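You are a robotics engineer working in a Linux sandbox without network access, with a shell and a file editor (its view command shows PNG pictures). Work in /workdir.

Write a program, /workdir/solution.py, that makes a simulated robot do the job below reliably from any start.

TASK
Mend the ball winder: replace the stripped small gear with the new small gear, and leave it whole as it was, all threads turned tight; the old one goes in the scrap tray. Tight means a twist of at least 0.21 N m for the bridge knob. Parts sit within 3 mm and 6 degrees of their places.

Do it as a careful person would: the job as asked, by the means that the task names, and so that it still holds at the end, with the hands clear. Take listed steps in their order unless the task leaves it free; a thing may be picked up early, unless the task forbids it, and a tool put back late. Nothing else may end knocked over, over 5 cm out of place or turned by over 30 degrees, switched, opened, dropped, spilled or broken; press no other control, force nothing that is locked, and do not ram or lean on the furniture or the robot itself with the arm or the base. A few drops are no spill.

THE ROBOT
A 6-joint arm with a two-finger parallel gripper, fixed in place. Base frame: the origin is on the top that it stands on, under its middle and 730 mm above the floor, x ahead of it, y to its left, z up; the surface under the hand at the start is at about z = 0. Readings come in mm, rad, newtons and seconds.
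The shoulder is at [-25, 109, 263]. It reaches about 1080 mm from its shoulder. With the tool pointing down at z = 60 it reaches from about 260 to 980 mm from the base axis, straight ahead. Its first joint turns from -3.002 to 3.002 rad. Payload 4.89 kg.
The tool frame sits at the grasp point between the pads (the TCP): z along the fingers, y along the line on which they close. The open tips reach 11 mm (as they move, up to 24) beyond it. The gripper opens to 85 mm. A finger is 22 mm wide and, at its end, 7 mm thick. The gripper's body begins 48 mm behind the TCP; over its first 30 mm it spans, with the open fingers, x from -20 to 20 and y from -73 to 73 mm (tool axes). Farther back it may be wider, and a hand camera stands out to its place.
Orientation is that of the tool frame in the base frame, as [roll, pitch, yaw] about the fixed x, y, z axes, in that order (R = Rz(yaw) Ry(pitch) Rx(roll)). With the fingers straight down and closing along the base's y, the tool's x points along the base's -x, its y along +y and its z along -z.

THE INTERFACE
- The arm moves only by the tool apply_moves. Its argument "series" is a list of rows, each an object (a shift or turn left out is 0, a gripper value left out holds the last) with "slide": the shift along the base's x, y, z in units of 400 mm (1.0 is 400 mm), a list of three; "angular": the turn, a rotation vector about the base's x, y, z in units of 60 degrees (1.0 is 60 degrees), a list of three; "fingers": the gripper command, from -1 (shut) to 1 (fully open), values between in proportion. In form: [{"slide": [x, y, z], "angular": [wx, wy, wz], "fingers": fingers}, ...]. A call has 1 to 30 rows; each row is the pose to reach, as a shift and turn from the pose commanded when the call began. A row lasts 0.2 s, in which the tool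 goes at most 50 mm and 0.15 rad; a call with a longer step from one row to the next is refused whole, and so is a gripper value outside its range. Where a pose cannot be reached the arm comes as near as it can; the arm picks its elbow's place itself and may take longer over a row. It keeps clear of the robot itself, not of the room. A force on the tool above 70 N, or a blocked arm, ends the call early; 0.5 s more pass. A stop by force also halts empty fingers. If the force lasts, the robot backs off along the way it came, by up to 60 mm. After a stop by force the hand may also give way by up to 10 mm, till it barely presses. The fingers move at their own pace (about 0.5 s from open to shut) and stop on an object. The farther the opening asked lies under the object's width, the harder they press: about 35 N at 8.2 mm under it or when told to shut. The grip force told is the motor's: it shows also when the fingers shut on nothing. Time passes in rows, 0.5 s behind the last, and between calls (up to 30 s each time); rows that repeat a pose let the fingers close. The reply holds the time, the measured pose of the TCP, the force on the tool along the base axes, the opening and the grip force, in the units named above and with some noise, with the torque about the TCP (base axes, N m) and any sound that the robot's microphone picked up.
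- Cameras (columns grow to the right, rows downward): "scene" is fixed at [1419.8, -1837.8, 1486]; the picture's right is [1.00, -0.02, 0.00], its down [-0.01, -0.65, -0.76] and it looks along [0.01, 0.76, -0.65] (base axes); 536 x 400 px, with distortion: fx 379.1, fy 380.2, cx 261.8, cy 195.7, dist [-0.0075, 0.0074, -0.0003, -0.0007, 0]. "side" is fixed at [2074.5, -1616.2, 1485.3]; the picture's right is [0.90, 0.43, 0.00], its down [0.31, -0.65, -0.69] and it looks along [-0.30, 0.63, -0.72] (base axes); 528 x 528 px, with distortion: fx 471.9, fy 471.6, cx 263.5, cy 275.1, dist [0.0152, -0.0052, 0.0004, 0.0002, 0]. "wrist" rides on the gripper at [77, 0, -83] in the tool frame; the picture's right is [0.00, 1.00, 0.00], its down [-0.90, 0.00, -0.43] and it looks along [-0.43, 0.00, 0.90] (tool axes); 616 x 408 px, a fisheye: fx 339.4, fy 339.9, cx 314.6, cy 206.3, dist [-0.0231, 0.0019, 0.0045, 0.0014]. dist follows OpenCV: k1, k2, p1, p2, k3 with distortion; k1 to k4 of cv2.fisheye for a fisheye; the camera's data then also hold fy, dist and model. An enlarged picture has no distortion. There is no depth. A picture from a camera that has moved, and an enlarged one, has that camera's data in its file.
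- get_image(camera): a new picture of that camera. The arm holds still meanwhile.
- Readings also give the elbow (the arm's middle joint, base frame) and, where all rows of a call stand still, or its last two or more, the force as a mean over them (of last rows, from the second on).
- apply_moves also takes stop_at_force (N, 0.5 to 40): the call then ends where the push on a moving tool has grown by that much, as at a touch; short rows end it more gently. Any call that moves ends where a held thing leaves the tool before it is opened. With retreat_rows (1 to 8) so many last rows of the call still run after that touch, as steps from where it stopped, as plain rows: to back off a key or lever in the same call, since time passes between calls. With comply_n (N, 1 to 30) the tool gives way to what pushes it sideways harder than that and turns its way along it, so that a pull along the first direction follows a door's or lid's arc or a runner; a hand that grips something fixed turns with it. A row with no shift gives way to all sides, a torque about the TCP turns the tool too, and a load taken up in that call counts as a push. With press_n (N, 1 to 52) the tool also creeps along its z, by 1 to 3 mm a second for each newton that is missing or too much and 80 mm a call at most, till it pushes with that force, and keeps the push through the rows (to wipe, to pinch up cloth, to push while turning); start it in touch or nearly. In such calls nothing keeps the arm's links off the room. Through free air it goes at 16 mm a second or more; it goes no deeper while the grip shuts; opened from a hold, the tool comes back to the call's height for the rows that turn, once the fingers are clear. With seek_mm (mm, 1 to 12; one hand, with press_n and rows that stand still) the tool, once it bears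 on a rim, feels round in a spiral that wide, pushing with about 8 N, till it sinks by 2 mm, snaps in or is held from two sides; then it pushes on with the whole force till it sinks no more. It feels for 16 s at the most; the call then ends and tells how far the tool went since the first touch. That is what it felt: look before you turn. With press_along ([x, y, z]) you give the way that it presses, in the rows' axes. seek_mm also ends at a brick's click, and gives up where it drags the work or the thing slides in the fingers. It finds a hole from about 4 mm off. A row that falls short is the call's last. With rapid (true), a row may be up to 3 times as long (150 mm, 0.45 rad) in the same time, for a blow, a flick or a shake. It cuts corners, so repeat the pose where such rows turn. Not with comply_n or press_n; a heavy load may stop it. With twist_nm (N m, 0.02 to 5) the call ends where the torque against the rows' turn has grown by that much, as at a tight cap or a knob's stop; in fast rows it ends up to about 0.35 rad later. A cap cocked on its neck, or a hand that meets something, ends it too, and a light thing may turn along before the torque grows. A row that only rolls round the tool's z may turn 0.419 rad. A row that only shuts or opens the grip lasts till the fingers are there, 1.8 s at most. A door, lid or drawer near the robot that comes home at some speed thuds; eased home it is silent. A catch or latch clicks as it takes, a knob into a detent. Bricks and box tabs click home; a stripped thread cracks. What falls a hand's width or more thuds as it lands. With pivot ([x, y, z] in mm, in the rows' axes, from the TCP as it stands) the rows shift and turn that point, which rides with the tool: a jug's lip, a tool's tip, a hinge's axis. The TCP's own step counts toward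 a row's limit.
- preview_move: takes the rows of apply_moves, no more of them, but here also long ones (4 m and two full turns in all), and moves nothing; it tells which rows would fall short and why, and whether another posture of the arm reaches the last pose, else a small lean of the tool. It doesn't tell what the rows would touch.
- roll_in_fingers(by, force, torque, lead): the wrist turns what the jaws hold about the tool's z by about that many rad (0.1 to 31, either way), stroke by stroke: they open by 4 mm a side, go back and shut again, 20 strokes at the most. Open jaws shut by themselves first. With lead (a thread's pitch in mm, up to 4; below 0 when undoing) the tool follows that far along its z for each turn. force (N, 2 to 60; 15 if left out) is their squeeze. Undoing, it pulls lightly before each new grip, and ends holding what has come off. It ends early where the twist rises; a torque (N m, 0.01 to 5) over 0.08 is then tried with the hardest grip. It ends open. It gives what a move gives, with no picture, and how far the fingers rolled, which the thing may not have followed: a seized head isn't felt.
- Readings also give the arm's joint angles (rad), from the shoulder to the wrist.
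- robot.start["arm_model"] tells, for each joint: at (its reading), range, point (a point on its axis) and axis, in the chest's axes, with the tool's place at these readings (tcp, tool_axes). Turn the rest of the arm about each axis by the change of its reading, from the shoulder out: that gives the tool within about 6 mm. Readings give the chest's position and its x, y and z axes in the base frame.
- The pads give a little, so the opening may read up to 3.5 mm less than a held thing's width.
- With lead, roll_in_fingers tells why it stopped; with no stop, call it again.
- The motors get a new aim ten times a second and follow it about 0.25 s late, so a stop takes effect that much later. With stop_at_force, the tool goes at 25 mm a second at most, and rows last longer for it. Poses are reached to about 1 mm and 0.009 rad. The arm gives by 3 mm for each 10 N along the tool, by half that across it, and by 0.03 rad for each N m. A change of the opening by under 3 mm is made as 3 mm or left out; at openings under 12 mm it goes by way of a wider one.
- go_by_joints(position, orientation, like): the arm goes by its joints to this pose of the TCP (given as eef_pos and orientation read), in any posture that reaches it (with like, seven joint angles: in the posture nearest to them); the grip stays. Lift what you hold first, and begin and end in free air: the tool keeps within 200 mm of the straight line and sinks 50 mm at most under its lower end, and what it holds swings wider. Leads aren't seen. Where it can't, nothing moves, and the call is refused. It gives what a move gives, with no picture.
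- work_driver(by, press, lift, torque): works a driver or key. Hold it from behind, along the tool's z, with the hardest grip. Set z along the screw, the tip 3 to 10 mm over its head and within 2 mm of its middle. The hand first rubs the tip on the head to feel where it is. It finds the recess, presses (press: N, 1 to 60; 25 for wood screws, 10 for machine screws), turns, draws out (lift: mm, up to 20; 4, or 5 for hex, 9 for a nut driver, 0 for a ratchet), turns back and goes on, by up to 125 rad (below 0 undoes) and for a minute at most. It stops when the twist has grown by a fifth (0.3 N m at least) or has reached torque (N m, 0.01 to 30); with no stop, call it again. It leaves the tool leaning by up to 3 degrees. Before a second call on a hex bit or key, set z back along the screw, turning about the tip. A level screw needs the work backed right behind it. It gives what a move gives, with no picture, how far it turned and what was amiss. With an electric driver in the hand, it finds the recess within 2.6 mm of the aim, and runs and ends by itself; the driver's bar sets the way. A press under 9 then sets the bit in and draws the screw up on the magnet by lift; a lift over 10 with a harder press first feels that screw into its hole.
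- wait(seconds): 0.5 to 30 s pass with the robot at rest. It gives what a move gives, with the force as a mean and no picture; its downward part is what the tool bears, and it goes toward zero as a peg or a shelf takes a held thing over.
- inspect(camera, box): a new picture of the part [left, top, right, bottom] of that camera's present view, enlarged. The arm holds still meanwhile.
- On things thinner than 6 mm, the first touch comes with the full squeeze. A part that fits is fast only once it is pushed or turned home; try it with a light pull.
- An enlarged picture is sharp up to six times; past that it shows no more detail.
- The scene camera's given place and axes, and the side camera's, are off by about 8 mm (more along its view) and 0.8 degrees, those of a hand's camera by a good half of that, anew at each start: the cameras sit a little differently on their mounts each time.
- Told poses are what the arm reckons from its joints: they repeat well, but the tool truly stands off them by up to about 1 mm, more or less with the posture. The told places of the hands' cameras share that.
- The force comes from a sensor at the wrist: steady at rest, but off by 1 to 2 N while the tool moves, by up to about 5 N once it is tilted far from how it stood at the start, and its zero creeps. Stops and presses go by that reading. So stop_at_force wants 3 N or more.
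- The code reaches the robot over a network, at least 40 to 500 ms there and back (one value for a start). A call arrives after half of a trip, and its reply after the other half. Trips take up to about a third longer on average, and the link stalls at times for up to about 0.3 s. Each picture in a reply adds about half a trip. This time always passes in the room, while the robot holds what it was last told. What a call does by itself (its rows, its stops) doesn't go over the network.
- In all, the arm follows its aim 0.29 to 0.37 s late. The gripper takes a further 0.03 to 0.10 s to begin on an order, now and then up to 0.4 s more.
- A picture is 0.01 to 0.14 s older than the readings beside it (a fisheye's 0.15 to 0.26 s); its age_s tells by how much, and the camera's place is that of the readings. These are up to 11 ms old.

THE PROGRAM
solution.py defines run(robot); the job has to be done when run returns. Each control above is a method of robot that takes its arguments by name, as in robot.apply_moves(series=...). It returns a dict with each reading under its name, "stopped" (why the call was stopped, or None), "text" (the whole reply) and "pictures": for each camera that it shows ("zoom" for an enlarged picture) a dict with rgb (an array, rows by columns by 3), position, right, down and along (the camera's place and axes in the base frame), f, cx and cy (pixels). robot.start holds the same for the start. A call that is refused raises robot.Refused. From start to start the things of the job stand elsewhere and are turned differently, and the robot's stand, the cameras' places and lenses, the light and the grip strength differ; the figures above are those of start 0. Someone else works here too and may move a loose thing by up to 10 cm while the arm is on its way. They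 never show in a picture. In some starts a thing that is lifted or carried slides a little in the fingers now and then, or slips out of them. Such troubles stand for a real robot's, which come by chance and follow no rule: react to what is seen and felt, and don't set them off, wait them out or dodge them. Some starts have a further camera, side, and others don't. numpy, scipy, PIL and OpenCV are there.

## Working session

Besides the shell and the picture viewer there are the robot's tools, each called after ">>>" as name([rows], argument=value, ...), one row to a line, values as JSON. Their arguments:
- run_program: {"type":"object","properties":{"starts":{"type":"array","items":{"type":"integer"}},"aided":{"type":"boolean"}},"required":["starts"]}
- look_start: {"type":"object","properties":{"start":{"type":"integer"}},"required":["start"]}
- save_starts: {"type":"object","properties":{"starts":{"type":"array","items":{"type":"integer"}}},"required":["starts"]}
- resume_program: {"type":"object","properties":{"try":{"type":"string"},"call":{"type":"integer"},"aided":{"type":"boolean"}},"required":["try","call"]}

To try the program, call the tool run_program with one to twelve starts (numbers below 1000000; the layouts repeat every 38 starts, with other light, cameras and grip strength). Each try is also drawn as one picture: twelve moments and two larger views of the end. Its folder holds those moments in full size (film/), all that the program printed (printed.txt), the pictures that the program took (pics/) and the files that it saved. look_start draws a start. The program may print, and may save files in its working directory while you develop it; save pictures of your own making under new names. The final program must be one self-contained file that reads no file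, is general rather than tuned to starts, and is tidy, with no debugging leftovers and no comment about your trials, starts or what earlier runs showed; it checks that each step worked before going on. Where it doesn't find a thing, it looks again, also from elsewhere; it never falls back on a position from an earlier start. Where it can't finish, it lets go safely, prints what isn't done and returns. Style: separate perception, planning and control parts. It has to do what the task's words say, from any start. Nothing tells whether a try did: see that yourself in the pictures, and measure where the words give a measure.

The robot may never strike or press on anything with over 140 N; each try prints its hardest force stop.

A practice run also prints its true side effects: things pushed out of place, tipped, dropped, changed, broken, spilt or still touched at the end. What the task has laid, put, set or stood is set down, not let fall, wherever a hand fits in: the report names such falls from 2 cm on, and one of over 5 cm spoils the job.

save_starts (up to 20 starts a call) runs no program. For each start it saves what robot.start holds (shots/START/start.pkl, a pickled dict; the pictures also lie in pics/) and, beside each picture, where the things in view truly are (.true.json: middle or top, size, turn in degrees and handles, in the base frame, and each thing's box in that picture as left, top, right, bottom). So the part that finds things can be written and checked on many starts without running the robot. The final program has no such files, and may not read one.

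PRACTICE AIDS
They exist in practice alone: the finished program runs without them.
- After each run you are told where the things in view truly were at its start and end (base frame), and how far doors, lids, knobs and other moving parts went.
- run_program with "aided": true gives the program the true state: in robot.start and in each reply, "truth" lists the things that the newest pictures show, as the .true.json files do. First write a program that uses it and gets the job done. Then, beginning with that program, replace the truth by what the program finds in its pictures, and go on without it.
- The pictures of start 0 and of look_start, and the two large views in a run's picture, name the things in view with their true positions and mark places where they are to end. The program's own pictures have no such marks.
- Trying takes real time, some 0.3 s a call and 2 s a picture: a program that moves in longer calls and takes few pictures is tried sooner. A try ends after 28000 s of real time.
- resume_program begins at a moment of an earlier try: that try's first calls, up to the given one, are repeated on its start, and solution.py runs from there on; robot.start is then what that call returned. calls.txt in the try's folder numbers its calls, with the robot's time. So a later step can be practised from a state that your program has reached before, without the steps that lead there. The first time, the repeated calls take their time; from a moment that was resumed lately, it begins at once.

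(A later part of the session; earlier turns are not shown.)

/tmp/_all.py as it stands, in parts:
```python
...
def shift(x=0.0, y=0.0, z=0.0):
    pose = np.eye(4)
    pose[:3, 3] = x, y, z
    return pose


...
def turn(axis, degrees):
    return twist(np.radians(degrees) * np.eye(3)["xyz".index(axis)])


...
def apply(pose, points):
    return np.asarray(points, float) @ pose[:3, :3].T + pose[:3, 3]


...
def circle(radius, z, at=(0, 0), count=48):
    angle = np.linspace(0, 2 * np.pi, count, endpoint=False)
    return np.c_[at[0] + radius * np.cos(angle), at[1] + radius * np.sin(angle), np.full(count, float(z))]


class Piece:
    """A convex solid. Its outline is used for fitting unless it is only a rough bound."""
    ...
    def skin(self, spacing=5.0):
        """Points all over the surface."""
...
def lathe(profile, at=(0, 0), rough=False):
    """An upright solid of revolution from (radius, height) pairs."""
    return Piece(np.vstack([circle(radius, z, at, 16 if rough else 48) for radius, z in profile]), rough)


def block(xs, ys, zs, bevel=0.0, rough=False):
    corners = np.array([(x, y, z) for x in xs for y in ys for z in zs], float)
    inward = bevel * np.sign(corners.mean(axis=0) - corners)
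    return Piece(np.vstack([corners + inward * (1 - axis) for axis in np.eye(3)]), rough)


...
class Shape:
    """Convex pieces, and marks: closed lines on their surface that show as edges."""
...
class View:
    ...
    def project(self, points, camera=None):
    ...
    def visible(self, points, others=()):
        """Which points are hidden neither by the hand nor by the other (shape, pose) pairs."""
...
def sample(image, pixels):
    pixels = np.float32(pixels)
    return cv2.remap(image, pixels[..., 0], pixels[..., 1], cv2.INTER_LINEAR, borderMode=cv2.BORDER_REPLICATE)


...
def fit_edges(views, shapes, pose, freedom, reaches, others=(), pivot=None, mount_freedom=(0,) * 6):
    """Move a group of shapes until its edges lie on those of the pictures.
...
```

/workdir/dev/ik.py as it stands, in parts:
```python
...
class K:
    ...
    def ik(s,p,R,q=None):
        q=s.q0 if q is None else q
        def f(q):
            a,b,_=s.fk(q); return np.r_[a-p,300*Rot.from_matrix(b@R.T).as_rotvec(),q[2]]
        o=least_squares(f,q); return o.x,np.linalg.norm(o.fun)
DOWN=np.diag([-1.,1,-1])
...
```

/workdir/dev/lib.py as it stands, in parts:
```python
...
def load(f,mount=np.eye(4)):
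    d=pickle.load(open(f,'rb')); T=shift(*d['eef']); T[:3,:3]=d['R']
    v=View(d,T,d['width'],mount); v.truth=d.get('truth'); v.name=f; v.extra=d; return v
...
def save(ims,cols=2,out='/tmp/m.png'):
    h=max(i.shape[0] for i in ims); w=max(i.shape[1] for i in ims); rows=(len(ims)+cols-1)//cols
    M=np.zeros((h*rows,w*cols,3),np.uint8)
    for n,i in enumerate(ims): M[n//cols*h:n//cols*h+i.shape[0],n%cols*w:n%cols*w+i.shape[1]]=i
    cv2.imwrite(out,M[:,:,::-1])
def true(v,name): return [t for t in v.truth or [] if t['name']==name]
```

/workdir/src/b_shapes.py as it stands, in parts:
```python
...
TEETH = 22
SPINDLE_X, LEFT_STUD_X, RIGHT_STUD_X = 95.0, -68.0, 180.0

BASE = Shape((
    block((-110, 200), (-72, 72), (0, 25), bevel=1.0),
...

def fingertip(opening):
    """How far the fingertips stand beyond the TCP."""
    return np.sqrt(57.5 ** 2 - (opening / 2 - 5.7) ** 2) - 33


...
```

```bash
cd /workdir; python3 - <<'E'
import json,glob
for n in range(38):
    T={}
    for f in glob.glob(f'shots/{n}/pics/*.true.json'):
        d=json.load(open(f))
        L=d if isinstance(d,list) else d.get('things',d)
        for t in L: T.setdefault(t['name'],t)
    def g(k):
        t=T.get(k)
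        return None if t is None else ([round(x) for x in (t.get('centre') or t.get('top'))],t.get('yaw'))
    import pickle
    st=pickle.load(open(f'shots/{n}/start.pkl','rb'))
    print(n,'cone',g('winding cone'),'new',g('new small gear'),'tray',g('scrap tray') or g('winder scrap'),'eef',[round(x) for x in st['eef_pos']], list(st['pictures']))
print(json.dumps(T['new small gear'])); print(T.keys())
E
```

```text
0 cone ([265, 430, 122], 90.0) new ([453, 254, 27], -142.0) tray ([370, 770, 13], 90.0) eef [400, 434, 351] ['scene', 'wrist', 'side']
1 cone ([265, 430, 122], 90.0) new ([435, 164, 27], -21.0) tray ([292, 706, 13], 94.0) eef [-11, 519, 344] ['scene', 'wrist', 'side']
2 cone ([215, 480, 122], 90.0) new ([384, 296, 27], -14.0) tray None eef [-144, 360, 369] ['scene', 'wrist', 'side']
3 cone ([265, 430, 122], 90.0) new ([301, 223, 27], 84.0) tray ([370, 770, 13], 90.0) eef [26, 560, 444] ['scene', 'wrist', 'side']
4 cone ([265, 430, 122], 90.0) new ([316, 166, 27], -80.0) tray ([370, 770, 13], 90.0) eef [-87, 378, 397] ['scene', 'wrist', 'side']
5 cone ([265, 480, 122], 90.0) new ([442, 335, 27], 58.0) tray ([370, 820, 13], 90.0) eef [-67, 556, 412] ['scene', 'wrist', 'side']
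6 cone ([265, 480, 122], 90.0) new ([341, 233, 27], -52.0) tray ([370, 820, 13], 90.0) eef [-87, 466, 406] ['scene', 'wrist', 'side']
7 cone ([265, 380, 122], 90.0) new ([391, 114, 27], 60.0) tray ([370, 720, 23], 90.0) eef [404, 495, 387] ['scene', 'wrist', 'side']
8 cone ([265, 430, 122], 90.0) new ([424, 334, 27], 14.0) tray ([370, 770, 13], 90.0) eef [299, 363, 398] ['scene', 'wrist', 'side']
9 cone ([265, 430, 122], 90.0) new ([460, 262, 27], -84.0) tray ([370, 770, 13], 90.0) eef [274, 412, 416] ['scene', 'wrist', 'side']
10 cone ([215, 480, 122], 90.0) new ([257, 310, 27], 30.0) tray ([320, 820, 13], 90.0) eef [385, 274, 391] ['scene', 'wrist', 'side']
11 cone ([265, 380, 122], 90.0) new ([389, 429, 27], -47.0) tray ([370, 720, 13], 90.0) eef [310, 389, 375] ['scene', 'wrist', 'side']
12 cone ([265, 430, 122], 90.0) new ([415, 210, 27], 42.0) tray ([244, 707, 23], 173.0) eef [148, 495, 341] ['scene', 'wrist', 'side']
13 cone ([265, 380, 122], 90.0) new ([411, 220, 27], 99.0) tray ([370, 720, 13], 90.0) eef [366, 359, 342] ['scene', 'wrist', 'side']
14 cone ([215, 480, 122], 90.0) new ([321, 190, 27], -50.0) tray ([320, 820, 13], 90.0) eef [224, 450, 414] ['scene', 'wrist', 'side']
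15 cone ([265, 430, 122], 90.0) new ([462, 250, 27], 110.0) tray ([370, 770, 13], 90.0) eef [157, 579, 401] ['scene', 'wrist', 'side']
16 cone ([265, 430, 122], 90.0) new ([305, 228, 27], -136.0) tray ([370, 770, 13], 90.0) eef [394, 242, 415] ['scene', 'wrist', 'side']
17 cone ([265, 480, 122], 90.0) new ([434, 471, 27], -37.0) tray ([370, 820, 13], 90.0) eef [89, 475, 418] ['scene', 'wrist', 'side']
18 cone ([215, 480, 122], 90.0) new ([403, 378, 27], -127.0) tray ([320, 820, 13], 90.0) eef [-1, 469, 444] ['scene', 'wrist', 'side']
19 cone ([265, 430, 122], 90.0) new ([264, 251, 27], -39.0) tray ([370, 770, 23], 90.0) eef [370, 489, 354] ['scene', 'wrist', 'side']
20 cone ([265, 430, 122], 90.0) new ([300, 234, 27], -59.0) tray ([370, 770, 13], 90.0) eef [391, 384, 342] ['scene', 'wrist', 'side']
21 cone ([265, 430, 122], 90.0) new ([435, 379, 27], 24.0) tray ([370, 770, 23], 90.0) eef [383, 486, 360] ['scene', 'wrist', 'side']
22 cone ([265, 430, 122], 90.0) new ([451, 204, 27], -115.0) tray ([370, 770, 13], 90.0) eef [239, 561, 415] ['scene', 'wrist', 'side']
23 cone ([265, 430, 122], 90.0) new ([431, 384, 27], 71.0) tray ([370, 770, 13], 90.0) eef [114, 628, 365] ['scene', 'wrist', 'side']
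24 cone ([265, 430, 122], 90.0) new ([421, 419, 27], -26.0) tray ([370, 770, 13], 90.0) eef [-27, 559, 390] ['scene', 'wrist', 'side']
25 cone ([265, 380, 122], 90.0) new ([415, 317, 27], -45.0) tray ([370, 720, 13], 90.0) eef [400, 456, 391] ['scene', 'wrist', 'side']
26 cone ([265, 430, 122], 90.0) new ([329, 145, 27], 71.0) tray ([370, 770, 13], 90.0) eef [-41, 613, 376] ['scene', 'wrist', 'side']
27 cone ([265, 430, 122], 90.0) new ([425, 350, 27], -168.0) tray ([370, 770, 13], 90.0) eef [333, 451, 378] ['scene', 'wrist', 'side']
28 cone ([265, 430, 122], 90.0) new ([331, 258, 27], 116.0) tray ([370, 770, 13], 90.0) eef [-86, 554, 400] ['scene', 'wrist', 'side']
29 cone ([265, 430, 122], 90.0) new ([319, 270, 27], -21.0) tray ([370, 770, 13], 90.0) eef [397, 396, 431] ['scene', 'wrist', 'side']
30 cone ([215, 480, 122], 90.0) new ([392, 287, 27], -94.0) tray ([320, 820, 13], 90.0) eef [65, 482, 413] ['scene', 'wrist', 'side']
31 cone ([265, 430, 122], 90.0) new ([401, 495, 27], 169.0) tray ([370, 770, 13], 90.0) eef [135, 575, 361] ['scene', 'wrist', 'side']
32 cone ([265, 430, 122], 90.0) new ([437, 317, 27], 156.0) tray ([370, 770, 13], 90.0) eef [5, 561, 421] ['scene', 'wrist', 'side']
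33 cone ([265, 430, 122], 90.0) new ([423, 425, 27], -70.0) tray ([370, 770, 13], 90.0) eef [355, 446, 409] ['scene', 'wrist', 'side']
34 cone ([264, 430, 122], 90.0) new ([325, 199, 27], 31.0) tray ([369, 770, 13], 90.0) eef [620, 183, 371] ['scene', 'wrist', 'side']
35 cone ([265, 430, 122], 90.0) new ([405, 209, 27], 77.0) tray ([370, 770, 13], 90.0) eef [427, 435, 383] ['scene', 'wrist', 'side']
36 cone ([265, 430, 122], 90.0) new ([402, 194, 27], -137.0) tray ([370, 770, 13], 90.0) eef [-22, 643, 351] ['scene', 'wrist', 'side']
37 cone ([265, 430, 122], 90.0) new ([275, 224, 27], -170.0) tray ([370, 770, 13], 90.0) eef [161, 534, 410] ['scene', 'wrist', 'side']
{"name": "new small gear", "centre": [275.0, 224.0, 27.0], "size": [53.0, 53.0, 36.0], "yaw": -170.0, "tilt": 0, "foot_top_z": [9.0, 45.0], "box": [113, 165, 146, 201]}
dict_keys(['wooden gear', 'new small gear', 'gear bridge', 'platter', 'winding cone', 'bridge knob', 'winder crank', 'end cap', 'stripped small gear', 'winder scrap', 'ball winder leaflet', 'ball winder base', 'ball winder kit board'])
```

```bash
cd /workdir; cat > /tmp/v.py <<'E'
exec(open('/workdir/dev/lib.py').read())
fs=sorted(glob.glob('runs/021_start5/v_*'))
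ims=[load(f).rgb for f in fs]
save(ims,3)
E
python3 /tmp/v.py; ls runs/01[1-9]_start8/*.pkl runs/00*/*.pkl | sed 's/runs.//' | tr '\n' ' '
```

```text
003_start0/v_000_leaf.pkl 003_start0/v_001_leafz.pkl 003_start0/v_002_leafz.pkl 003_start0/v_003_leafz.pkl 003_start0/v_004_leafz.pkl 003_start0/v_005_w.pkl 003_start0/v_006_w.pkl 003_start0/v_007_wz.pkl 003_start0/v_008_w.pkl 003_start0/v_009_w.pkl 004_start0/v_000_leaf.pkl 004_start0/v_001_leafz.pkl 004_start0/v_002_leafz.pkl 004_start0/v_003_leafz.pkl 004_start0/v_004_leafz.pkl 004_start0/v_005_leafz.pkl 004_start0/v_006_leafz.pkl 004_start0/v_007_leafz.pkl 004_start0/v_008_leafz.pkl 004_start0/v_009_leafz.pkl 004_start0/v_010_leafz.pkl 004_start0/v_011_leafz.pkl 004_start0/v_012_leafz.pkl 005_start0/v_000_cap.pkl 005_start0/v_001_capz.pkl 005_start0/v_002_side.pkl 005_start0/v_003_shaft.pkl 005_start0/v_004_shaftz.pkl 005_start0/v_005_cap.pkl 005_start0/v_006_cone.pkl 005_start0/v_007_cone.pkl 005_start0/v_008_cone.pkl 005_start0/v_009_plat.pkl 005_start0/v_010_side.pkl 005_start0/v_011_tip.pkl 006_start0/v_000_y.pkl 006_start0/v_001_y.pkl 006_start0/v_002_x.pkl 006_start0/v_003_x.pkl 008_start0/v_000_plat.pkl 008_start0/v_001_plat.pkl 008_start0/v_002_side.pkl 008_start0/v_003_platz.pkl 008_start0/v_004_platz.pkl 008_start0/v_005_side.pkl 008_start0/v_006_plat.pkl 008_start0/v_007_crank.pkl 008_start0/v_008_crank.pkl 008_start0/v_009_spindle.pkl 008_start0/v_010_crank.pkl 008_start0/v_011_knob.pkl 008_start0/v_012_knob.pkl 008_start0/v_013_knob.pkl 008_start0/v_014_knob.pkl 008_start0/v_015_knob.pkl 008_start0/v_016_knob.pkl 008_start0/v_017_stud.pkl 009_start0/v_000_x.pkl 009_start0/v_001_x.pkl 009_start0/v_002_s.pkl 009_start0/v_003_x.pkl 009_start0/v_004_s.pkl 009_start0/v_005_x.pkl 011_start8/v_000_stud.pkl 012_start8/v_000_stud.pkl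 012_start8/v_001_knob.pkl 013_start8/v_000_knob.pkl 013_start8/v_001_s.pkl 013_start8/v_002_bridge.pkl 013_start8/v_003_bridge.pkl 013_start8/v_004_stud.pkl 013_start8/v_005_hub.pkl 013_start8/v_006_hub.pkl 013_start8/v_007_s.pkl 013_start8/v_008_bridge.pkl 013_start8/v_009_bridge.pkl 013_start8/v_010_bridge.pkl 013_start8/v_011_open.pkl 013_start8/v_012_gear.pkl 013_start8/v_013_gear.pkl 013_start8/v_014_tip.pkl 013_start8/v_015_side.pkl 013_start8/v_016_gear.pkl 013_start8/v_017_gear.pkl 013_start8/v_018_gear.pkl 014_start8/v_000_gear.pkl 015_start8/v_000_tray.pkl 015_start8/v_001_tray.pkl 016_start8/v_000_tray.pkl 016_start8/v_001_tray.pkl 016_start8/v_002_new.pkl 016_start8/v_003_new.pkl 016_start8/v_004_new.pkl 016_start8/v_005_new.pkl 016_start8/v_006_bridge.pkl 016_start8/v_007_bridge.pkl 016_start8/v_008_bridge.pkl 016_start8/v_009_hub.pkl 016_start8/v_010_bridge.pkl 016_start8/v_011_knob.pkl 016_start8/v_012_knob.pkl 016_start8/v_013_knob.pkl 017_start8/v_000_k.pkl 017_start8/v_001_k.pkl 017_start8/v_002_k.pkl 017_start8/v_003_k.pkl 017_start8/v_004_k.pkl 017_start8/v_005_k.pkl 018_start8/v_000_crank.pkl 018_start8/v_001_crank.pkl 018_start8/v_002_crank.pkl 018_start8/v_003_crank.pkl 018_start8/v_004_crank.pkl 019_start8/v_000_k.pkl 
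```

View /tmp/m.png

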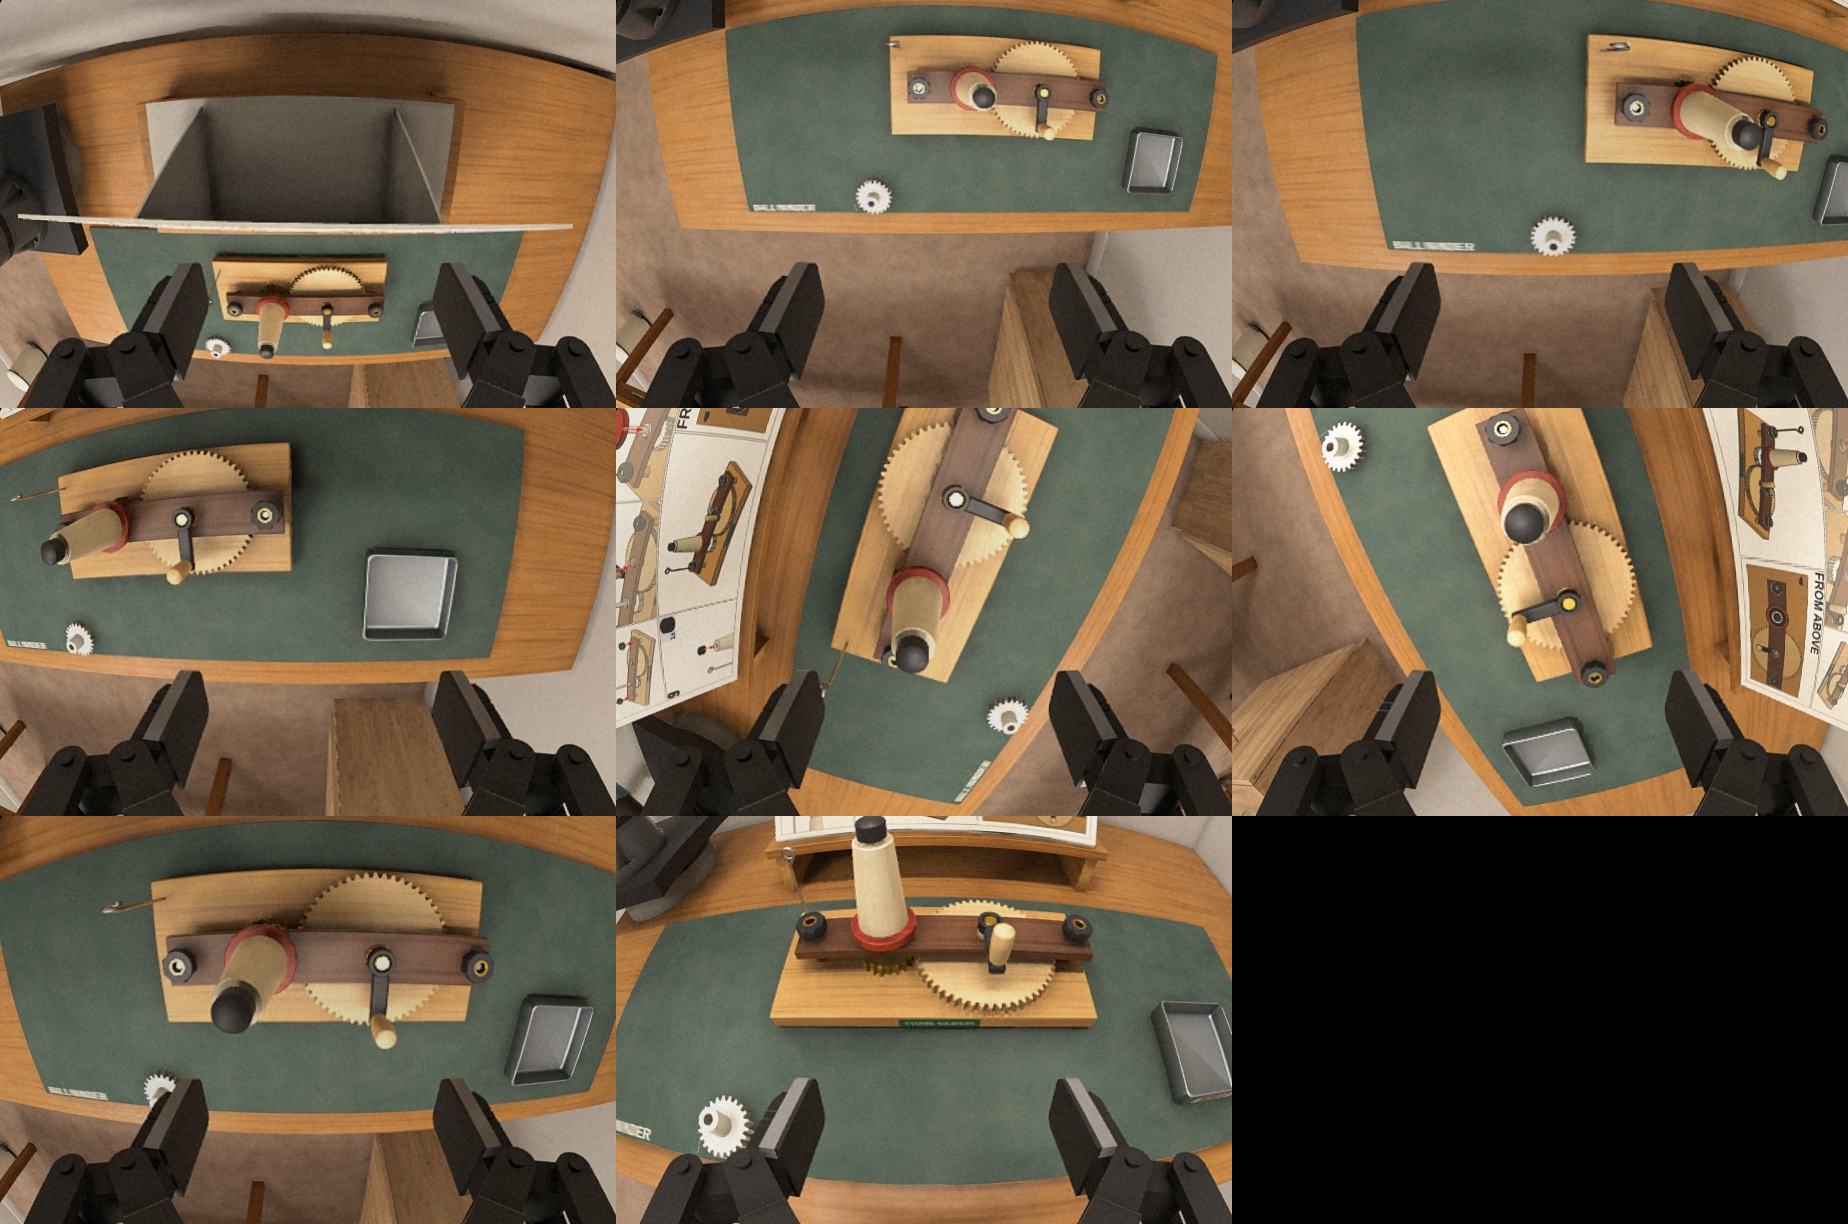

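```bash
cd /workdir; cat > /tmp/v.py <<'E'
exec(open('/workdir/dev/lib.py').read())
fs=['005_start0/v_000_cap','005_start0/v_003_shaft','005_start0/v_005_cap','005_start0/v_006_cone','005_start0/v_007_cone','008_start0/v_000_plat','008_start0/v_006_plat','008_start0/v_007_crank','008_start0/v_008_crank','008_start0/v_011_knob','008_start0/v_014_knob','013_start8/v_002_bridge','013_start8/v_003_bridge','013_start8/v_008_bridge','013_start8/v_011_open','013_start8/v_012_gear','013_start8/v_013_gear','016_start8/v_000_tray','016_start8/v_002_new','016_start8/v_004_new','016_start8/v_006_bridge','016_start8/v_008_bridge','020_start8/v_007_platter','020_start8/v_010_cone','020_start8/v_013_cap']
ims=[]
for f in fs:
    v=load('runs/'+f+'.pkl'); im=cv2.resize(v.rgb,None,fx=.62,fy=.62,interpolation=cv2.INTER_AREA) if v.fisheye else cv2.resize(v.rgb,(253,253),interpolation=cv2.INTER_AREA)
    im=im.copy(); cv2.putText(im,f[:3]+f[f.index('/v_')+2:],(3,14),0,.5,(0,255,255),1); ims.append(im)
save(ims,5)
E
python3 /tmp/v.py
```

```text
(no output)
```

View /tmp/m.png

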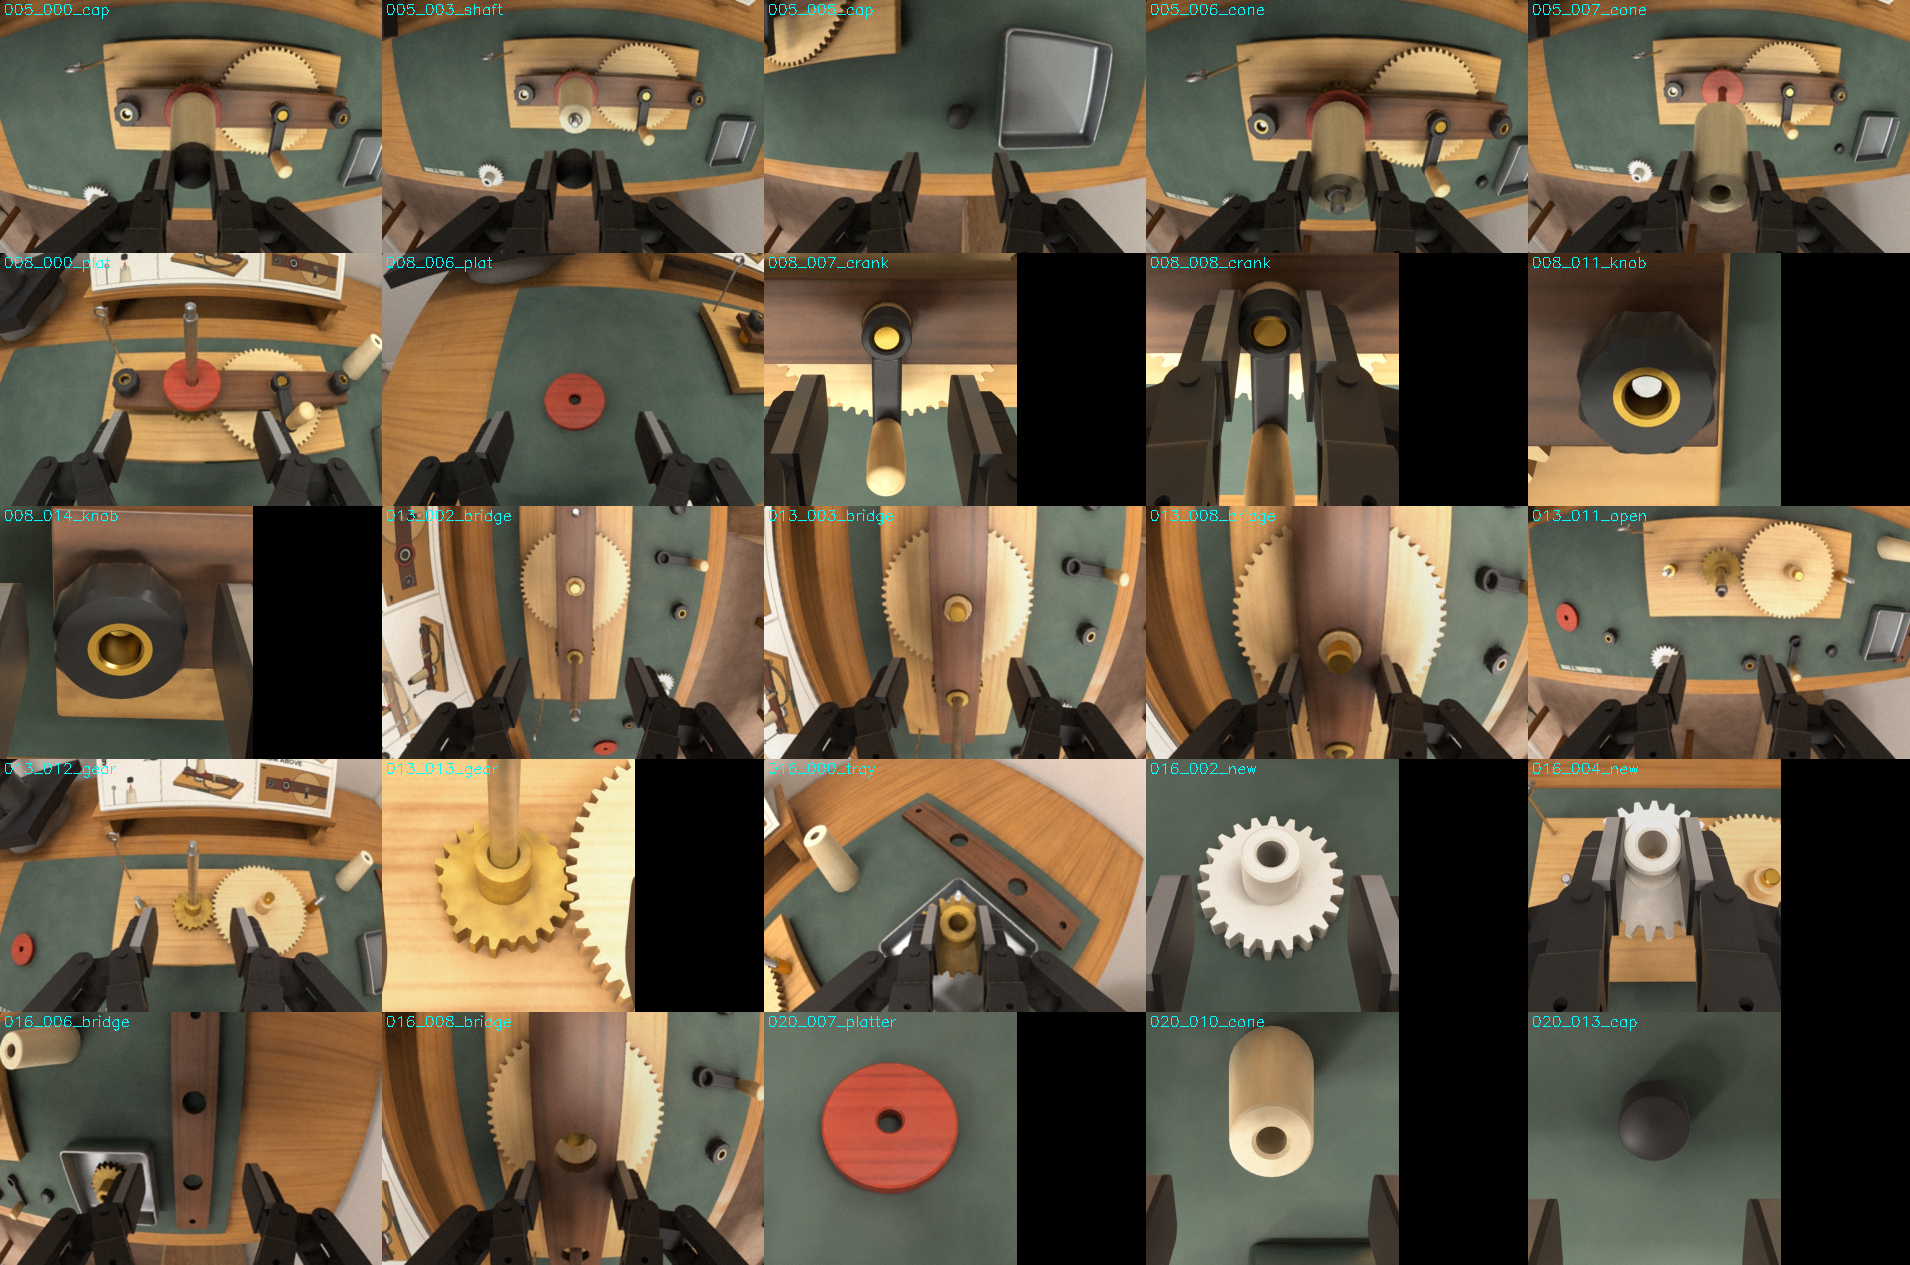

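```bash
cd /workdir; cat > /tmp/v.py <<'E'
import sys; sys.path.insert(0,'dev')
from ik import *
np.set_printoptions(precision=2,suppress=True,linewidth=200)
st=pickle.load(open('shots/0/start.pkl','rb')); k=K(st)
print(st['arm_model'])
for tilt,az in ((0,0),(0,-90),(0,90),(0,155),(30,0),(55,0),(55,-50),(55,50),(55,100)):
    print('tilt',tilt,'az',az)
    R=Rot.from_euler('ZY',[az,tilt],degrees=True).as_matrix()@DOWN
    for z in (40,120,200,270,340,420):
        row=[]
        for r in (280,320,360,400,440,480,520,560,700,850):
            p=np.array([60+r*np.cos(.9),r*np.sin(.9),z]); q,e=k.ik(p,R); row.append(f'{q[1]:5.2f}' if e<1 else '   --')
        print('  ',z,' '.join(row),q)
E
python3 /tmp/v.py
```

```text
{'at': [0.66148, 0.12776, 0.0, 1.67831, 1.80659, 1.57149, 0.66514], 'range': [[-2.96706, 2.96706], [-1.65806, 1.95477], [0.0, 0.0], [0.03491, 2.86234], [-1.15192, 4.76475], [-2.96706, 2.96706], [-3.05433, 3.05433]], 'point': [[60.0, 0.0, 0.0], [-24.8, 108.9, 0.0], [-24.8, 108.9, 0.0], [98.4, 38.8, 421.6], [399.2, 272.9, 330.2], [321.2, 373.2, 330.2], [400.2, 434.6, 230.3]], 'axis': [[0.0, 0.0, 1.0], [-0.6143, 0.7891, 0.0], [0.0, 0.0, 0.0], [-0.6143, 0.7891, 0.0], [0.6143, -0.7891, 0.0], [-0.7891, -0.6143, -0.0005], [0.0009, -0.0003, -1.0]], 'slides': [False, False, False, False, False, False, False], 'tcp': [400.3, 434.5, 88.2], 'tool_axes': [[-1.0, 0.0036, -0.0009], [0.0036, 1.0, -0.0003], [0.0009, -0.0003, -1.0]]}
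tilt 0 az 0
   40  0.27  0.30  0.34  0.39  0.44  0.49  0.54  0.59  0.81  1.12 [0.74 1.12 0.   0.88 2.   1.57 0.74]
   120 -0.20 -0.07  0.04  0.13  0.21  0.29  0.36  0.43  0.69  1.03 [0.74 1.03 0.   0.84 1.88 1.57 0.74]
   200 -0.47 -0.31 -0.18 -0.07  0.03  0.13  0.21  0.30  0.59  0.97 [ 0.74  0.97 -0.    0.75  1.72  1.57  0.74]
   270 -0.57 -0.43 -0.30 -0.18 -0.07  0.02  0.12  0.21  0.53  0.96 [0.74 0.96 0.   0.6  1.56 1.57 0.74]
   340 -0.61 -0.48 -0.36 -0.25 -0.14 -0.04  0.06  0.15  0.49  1.00 [ 0.74  1.   -0.    0.34  1.34  1.57  0.74]
   420 -0.61 -0.49 -0.38 -0.27 -0.17 -0.07  0.03  0.12  0.48    -- [ 0.74  1.07 -0.   -0.    1.11  1.57  0.74]
tilt 0 az -90
   40  0.27  0.30  0.34  0.39  0.44  0.49  0.54  0.59  0.81  1.12 [0.74 1.12 0.   0.88 2.   1.57 2.31]
   120 -0.20 -0.07  0.04  0.13  0.21  0.29  0.36  0.43  0.69  1.03 [0.74 1.03 0.   0.84 1.88 1.57 2.31]
   200 -0.47 -0.31 -0.18 -0.07  0.03  0.13  0.21  0.30  0.59  0.97 [0.74 0.97 0.   0.75 1.72 1.57 2.31]
   270 -0.58 -0.43 -0.30 -0.18 -0.08  0.02  0.12  0.21  0.53  0.96 [0.74 0.96 0.   0.61 1.56 1.57 2.31]
   340 -0.62 -0.48 -0.36 -0.25 -0.14 -0.04  0.06  0.15  0.49  1.00 [ 0.74  1.   -0.    0.34  1.34  1.57  2.31]
   420 -0.61 -0.49 -0.38 -0.27 -0.17 -0.07  0.03  0.12  0.48    -- [ 0.74  1.07 -0.   -0.    1.11  1.57  2.31]
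tilt 0 az 90
   40  0.27  0.30  0.34  0.39  0.44  0.49  0.54  0.59  0.81  1.12 [ 0.74  1.12 -0.    0.88  2.    1.57 -0.83]
   120 -0.20 -0.07  0.04  0.13  0.21  0.28  0.36  0.43  0.69  1.03 [ 0.74  1.03 -0.    0.84  1.88  1.57 -0.83]
   200 -0.47 -0.31 -0.18 -0.07  0.03  0.12  0.21  0.30  0.59  0.97 [ 0.74  0.97  0.    0.75  1.72  1.57 -0.83]
   270 -0.58 -0.43 -0.30 -0.18 -0.08  0.02  0.12  0.21  0.53  0.96 [ 0.74  0.96  0.    0.61  1.56  1.57 -0.83]
   340 -0.62 -0.48 -0.36 -0.25 -0.14 -0.04  0.06  0.15  0.49  1.00 [ 0.74  1.    0.    0.34  1.34  1.57 -0.83]
   420 -0.61 -0.49 -0.38 -0.27 -0.17 -0.07  0.03  0.12  0.48    -- [ 0.74  1.07  0.   -0.    1.11  1.57 -0.83]
tilt 0 az 155
   40  0.27  0.30  0.34  0.39  0.44  0.49  0.54  0.59  0.81  1.12 [ 0.74  1.12  0.    0.88  2.    1.57 -1.96]
   120 -0.20 -0.07  0.04  0.13  0.21  0.28  0.36  0.43  0.69  1.03 [ 0.74  1.03 -0.    0.84  1.88  1.57 -1.96]
   200 -0.47 -0.31 -0.18 -0.07  0.03  0.12  0.21  0.30  0.59  0.97 [ 0.74  0.97  0.    0.75  1.72  1.57 -1.96]
   270 -0.58 -0.43 -0.30 -0.18 -0.08  0.02  0.12  0.21  0.53  0.96 [ 0.74  0.96 -0.    0.61  1.56  1.57 -1.96]
   340 -0.62 -0.48 -0.36 -0.25 -0.14 -0.04  0.06  0.15  0.49  1.00 [ 0.74  1.    0.    0.34  1.34  1.57 -1.96]
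   420 -0.61 -0.49 -0.38 -0.27 -0.17 -0.07  0.03  0.12  0.48    -- [ 0.74  1.07  0.   -0.    1.11  1.57 -1.97]
tilt 30 az 0
   40  0.30  0.36  0.41  0.47  0.53  0.59  0.65  0.71  0.97    -- [ 0.65  1.54  0.   -0.    1.13  1.26  0.59]
   120  0.03  0.12  0.21  0.28  0.36  0.43  0.50  0.58  0.87    -- [ 0.65  1.44  0.   -0.    1.04  1.26  0.59]
   200 -0.16 -0.05  0.05  0.14  0.22  0.31  0.39  0.47  0.79    -- [ 0.65  1.34 -0.   -0.    0.97  1.25  0.6 ]
   270 -0.26 -0.15 -0.05  0.05  0.14  0.23  0.32  0.41  0.75    -- [ 0.64  1.26  0.   -0.    0.92  1.24  0.6 ]
   340 -0.31 -0.21 -0.11 -0.01  0.09  0.18  0.27  0.37  0.74    -- [ 0.64  1.18  0.   -0.    0.87  1.23  0.61]
   420 -0.33 -0.23 -0.13 -0.03  0.06  0.16  0.25  0.35  0.79    -- [ 0.63  1.1   0.   -0.    0.84  1.21  0.62]
tilt 55 az 0
   40  0.54  0.58  0.63  0.68  0.73  0.79  0.85  0.91  1.23    -- [ 0.59  1.57  0.   -0.    0.86  1.04  0.44]
   120  0.32  0.39  0.45  0.52  0.58  0.65  0.72  0.80  1.14    -- [ 0.58  1.48  0.   -0.    0.77  1.03  0.44]
   200  0.15  0.23  0.30  0.38  0.46  0.53  0.61  0.70  1.08    -- [ 0.58  1.39  0.   -0.    0.69  1.02  0.45]
   270  0.03  0.12  0.21  0.29  0.37  0.46  0.54  0.63  1.06    -- [ 0.58  1.31 -0.   -0.    0.64  1.    0.46]
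   340 -0.04  0.05  0.14  0.23  0.31  0.40  0.50  0.59  1.20    -- [ 0.57  1.23 -0.   -0.    0.59  0.98  0.47]
   420 -0.09  0.01  0.10  0.19  0.28  0.38  0.47  0.58    --    -- [ 0.56  1.15  0.   -0.    0.54  0.95  0.49]
tilt 55 az -50
   40  0.45  0.48  0.51  0.55  0.59  0.63  0.68  0.73  0.92  1.20 [0.5  1.2  0.   0.94 1.87 0.64 1.24]
   120  0.09  0.17  0.24  0.30  0.36  0.43  0.49  0.55  0.78  1.08 [ 0.5   1.08 -0.    0.95  1.77  0.64  1.24]
   200 -0.18 -0.08  0.01  0.09  0.17  0.25  0.32  0.40  0.66  0.99 [0.5  0.99 0.   0.92 1.64 0.64 1.24]
   270 -0.32 -0.23 -0.13 -0.04  0.04  0.13  0.21  0.29  0.57  0.94 [ 0.5   0.94 -0.    0.84  1.51  0.64  1.24]
   340 -0.40 -0.31 -0.22 -0.13 -0.04  0.04  0.13  0.21  0.51  0.91 [0.5  0.91 0.   0.72 1.35 0.64 1.24]
   420 -0.44 -0.35 -0.27 -0.18 -0.10 -0.01  0.07  0.16  0.47  0.93 [ 0.5   0.93 -0.    0.47  1.13  0.64  1.24]
tilt 55 az 50
   40  0.59  0.64  0.69  0.75  0.81  0.88  0.95  1.03    --    -- [ 0.75  1.54 -0.   -0.    0.86  1.65 -0.1 ]
   120  0.40  0.47  0.54  0.61  0.68  0.75  0.84  0.92    --    -- [ 0.75  1.45  0.   -0.    0.77  1.65 -0.1 ]
   200  0.24  0.33  0.41  0.49  0.57  0.65  0.74  0.84    --    -- [ 0.74  1.37  0.   -0.    0.7   1.65 -0.1 ]
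   270  0.14  0.23  0.32  0.41  0.50  0.59  0.69  0.79    --    -- [ 0.74  1.29  0.   -0.    0.65  1.65 -0.1 ]
   340  0.07  0.16  0.26  0.35  0.45  0.55  0.65  0.77    --    -- [ 0.74  1.22  0.   -0.    0.6   1.65 -0.11]
   420  0.03  0.12  0.22  0.32  0.42  0.53  0.65  0.80    --    -- [ 0.74  1.13  0.   -0.    0.56  1.65 -0.12]
tilt 55 az 100
   40  0.56  0.60  0.65  0.69  0.74  0.80  0.86  0.92  1.24    -- [ 0.91  1.58  0.   -0.    1.01  2.26 -0.68]
   120  0.34  0.40  0.46  0.53  0.59  0.66  0.73  0.80  1.14    -- [ 0.91  1.49 -0.   -0.    0.92  2.26 -0.68]
   200  0.15  0.23  0.31  0.39  0.46  0.54  0.62  0.70  1.08    -- [ 0.91  1.4  -0.   -0.    0.85  2.27 -0.7 ]
   270  0.03  0.12  0.21  0.29  0.37  0.46  0.54  0.63  1.06    -- [ 0.91  1.32  0.   -0.    0.8   2.29 -0.71]
   340 -0.05  0.04  0.13  0.22  0.31  0.40  0.49  0.59  1.30    -- [ 0.91  1.25  0.   -0.    0.76  2.31 -0.74]
   420 -0.10 -0.01  0.09  0.18  0.27  0.37  0.47  0.57    --    -- [ 0.92  1.17 -0.   -0.    0.73  2.33 -0.78]
```

```bash
cd /workdir; python3 - <<'E'
s=open('src/b_shapes.py').read()
head=s[:s.index('BASE = Shape')]
tail=s[s.index('def fingertip'):]
mid='''
def cog(z, teeth=TEETH):
    """The line round the small gear's teeth."""
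    flanks = [(24.56, -5.56), (28.94, -2.22), (28.94, 2.22), (24.56, 5.56)]
    polar = np.array([(radius, np.radians(angle + 360 * tooth / teeth)) for tooth in range(teeth)
                      for radius, angle in flanks])
    return np.c_[polar[:, 0] * np.cos(polar[:, 1]), polar[:, 0] * np.sin(polar[:, 1]), np.full(len(polar), z)]


def rounded_square(half, radius, z):
    corners = circle(radius, z, count=24) @ turn("z", 7.5)[:3, :3]
    return corners + (half - radius) * np.sign(corners) * [1, 1, 0]


BASE = Shape((
    block((-109.4, 199.5), (-71.7, 71.7), (8, 25)),
    lathe([(68, 25), (68, 37)], (SPINDLE_X, 0), rough=True),
    lathe([(11, 37), (11, 61)], (SPINDLE_X, 0), rough=True),
    lathe([(6, 61), (6, 72)], (SPINDLE_X, 0), rough=True),
    lathe([(5, 25), (5, 156), (3.5, 167)], rough=True),
    lathe([(8, 25), (8, 47), (4, 69)], (LEFT_STUD_X, 0), rough=True),
    lathe([(8, 25), (8, 47), (4, 69)], (RIGHT_STUD_X, 0), rough=True),
    lathe([(3, 25), (3, 105)], (-97.5, 58), rough=True),
    lathe([(12, 105), (12, 128)], (-97.5, 58), rough=True),
))
BRIDGE = Shape((block((-84.3, 196.3), (-22, 22), (0, 10), bevel=0.7),),
               (circle(11.6, 10), circle(11.6, 10, (SPINDLE_X, 0)),
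                circle(4.3, 10, (LEFT_STUD_X, 0)), circle(4.3, 10, (RIGHT_STUD_X, 0))))
CAP = Shape((lathe([(11, 0), (11, 12), (8, 14.8), (3, 16)]),))
CONE = Shape((lathe([(21, 0), (22, 1), (15, 83), (14, 84)]),), (circle(5.5, 82.5),))
PLATTER = Shape((lathe([(28, 0), (29, 1), (29, 9), (28, 10)]),), (circle(5.5, 9),))
KNOB = Shape((lathe([(13.5, 0), (13.5, 17)], rough=True),), (circle(13, 18), circle(6.67, 18)))
CRANK = Shape((lathe([(10, 0), (11, 1), (11, 11.7), (10, 12.7)]), block((-6.9, 6.9), (-53.7, -8), (3, 11)),
               lathe([(6, 11), (8, 44), (5, 49)], (0, -47.7))), (circle(6.9, 11.3),))
GEAR = Shape((lathe([(25, 0), (25, 11.5)], rough=True), lathe([(11, 12), (11, 35), (10, 36)])),
             (cog(12), circle(5.17, 35)))
TRAY = Shape((Piece(np.vstack([rounded_square(48, 6, 0), rounded_square(54, 6.5, 28)])),))


'''
open('src/b_shapes.py','w').write(head+mid+tail)
E
cat > /tmp/v.py <<'E'
exec(open('/workdir/dev/lib.py').read())
homes=[('bridge',BRIDGE,shift(z=47)),('platter',PLATTER,shift(z=61)),('cone',CONE,shift(z=71)),('cap',CAP,shift(z=157)),('crank',CRANK,shift(95,0,61)),('knob',KNOB,shift(180,0,57)),('knob2',KNOB,shift(-68,0,57)),('base',BASE,np.eye(4))]
def ch(l): return np.stack([l[...,0]-l[...,1],l[...,2]-l[...,1],l[...,1]],-1)
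out={}
for f in sorted(glob.glob('runs/021_start*/v_*look.pkl')+glob.glob('runs/021_start*/v_*cal[45].pkl')):
    v=load(f); c=true(v,'platter')
    if not c: continue
    c=c[0]['centre']; W=shift(c[0],c[1],9)@turn('z',90)
    W=fit_edges([v],[(s,p) for _,s,p in homes],W,(10,10,5,1,1,3),(10,6,3,1.5)).pose
    items=[(n,s,W@p) for n,s,p in homes]
    for t in true(v,'new small gear'): items.append(('gear',GEAR,shift(*t['centre'][:2],9)))
    for t in true(v,'winder scrap')+true(v,'scrap tray'): items.append(('tray',TRAY,shift(*t['centre'][:2],9)@turn('z',t['yaw'])))
    C=ch(v.logs)
    mp=apply(W,[(u,y,0) for u in range(-330,450,20) for y in range(-180,100,20)]); mp=mp[v.visible(mp,[(s,p) for _,s,p in items])]
    m=np.median(sample(C,v.project(mp)[None])[0],axis=0)
    print(f[5:],m, np.percentile(-C[...,0],[80,90,95,99]))
    out.setdefault('mat',[]).append(sample(C,v.project(mp)[None])[0]-m)
    mp=apply(W,[(u,y,-9) for u in list(range(-460,-410,10))+list(range(510,560,10)) for y in range(-180,100,20)]); mp=mp[v.visible(mp)]
    if len(mp): out.setdefault('bench',[]).append(sample(C,v.project(mp)[None])[0]-m)
    for i,(n,s,p) in enumerate(items):
        pts=np.vstack([pc.skin(2.5) for pc in s.pieces[:2]]); cen=pts.mean(0)
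        pts=apply(p,pts[::max(1,len(pts)//1500)]*[.85,.85,1]+cen*[.15,.15,0]); o=[(s,p) for j,(_,s,p) in enumerate(items) if j!=i]
        pts=pts[v.visible(pts,o)]
        if len(pts): out.setdefault(n,[]).append(sample(C,v.project(pts)[None])[0]-m)
for n,L in out.items():
    A=np.vstack(L); M=np.array([np.median(l,axis=0) for l in L])
    print(n.ljust(8),'p10',np.percentile(A,10,axis=0),'p50',np.median(A,axis=0),'p90',np.percentile(A,90,axis=0),'| medians',M.min(0),M.max(0))
E
python3 /tmp/v.py
```

```text
Traceback (most recent call last):
  File "/tmp/v.py", line 12, in <module>
    for t in true(v,'winder scrap')+true(v,'scrap tray'): items.append(('tray',TRAY,shift(*t['centre'][:2],9)@turn('z',t['yaw'])))
                                                                                           ~^^^^^^^^^^
KeyError: 'centre'
```

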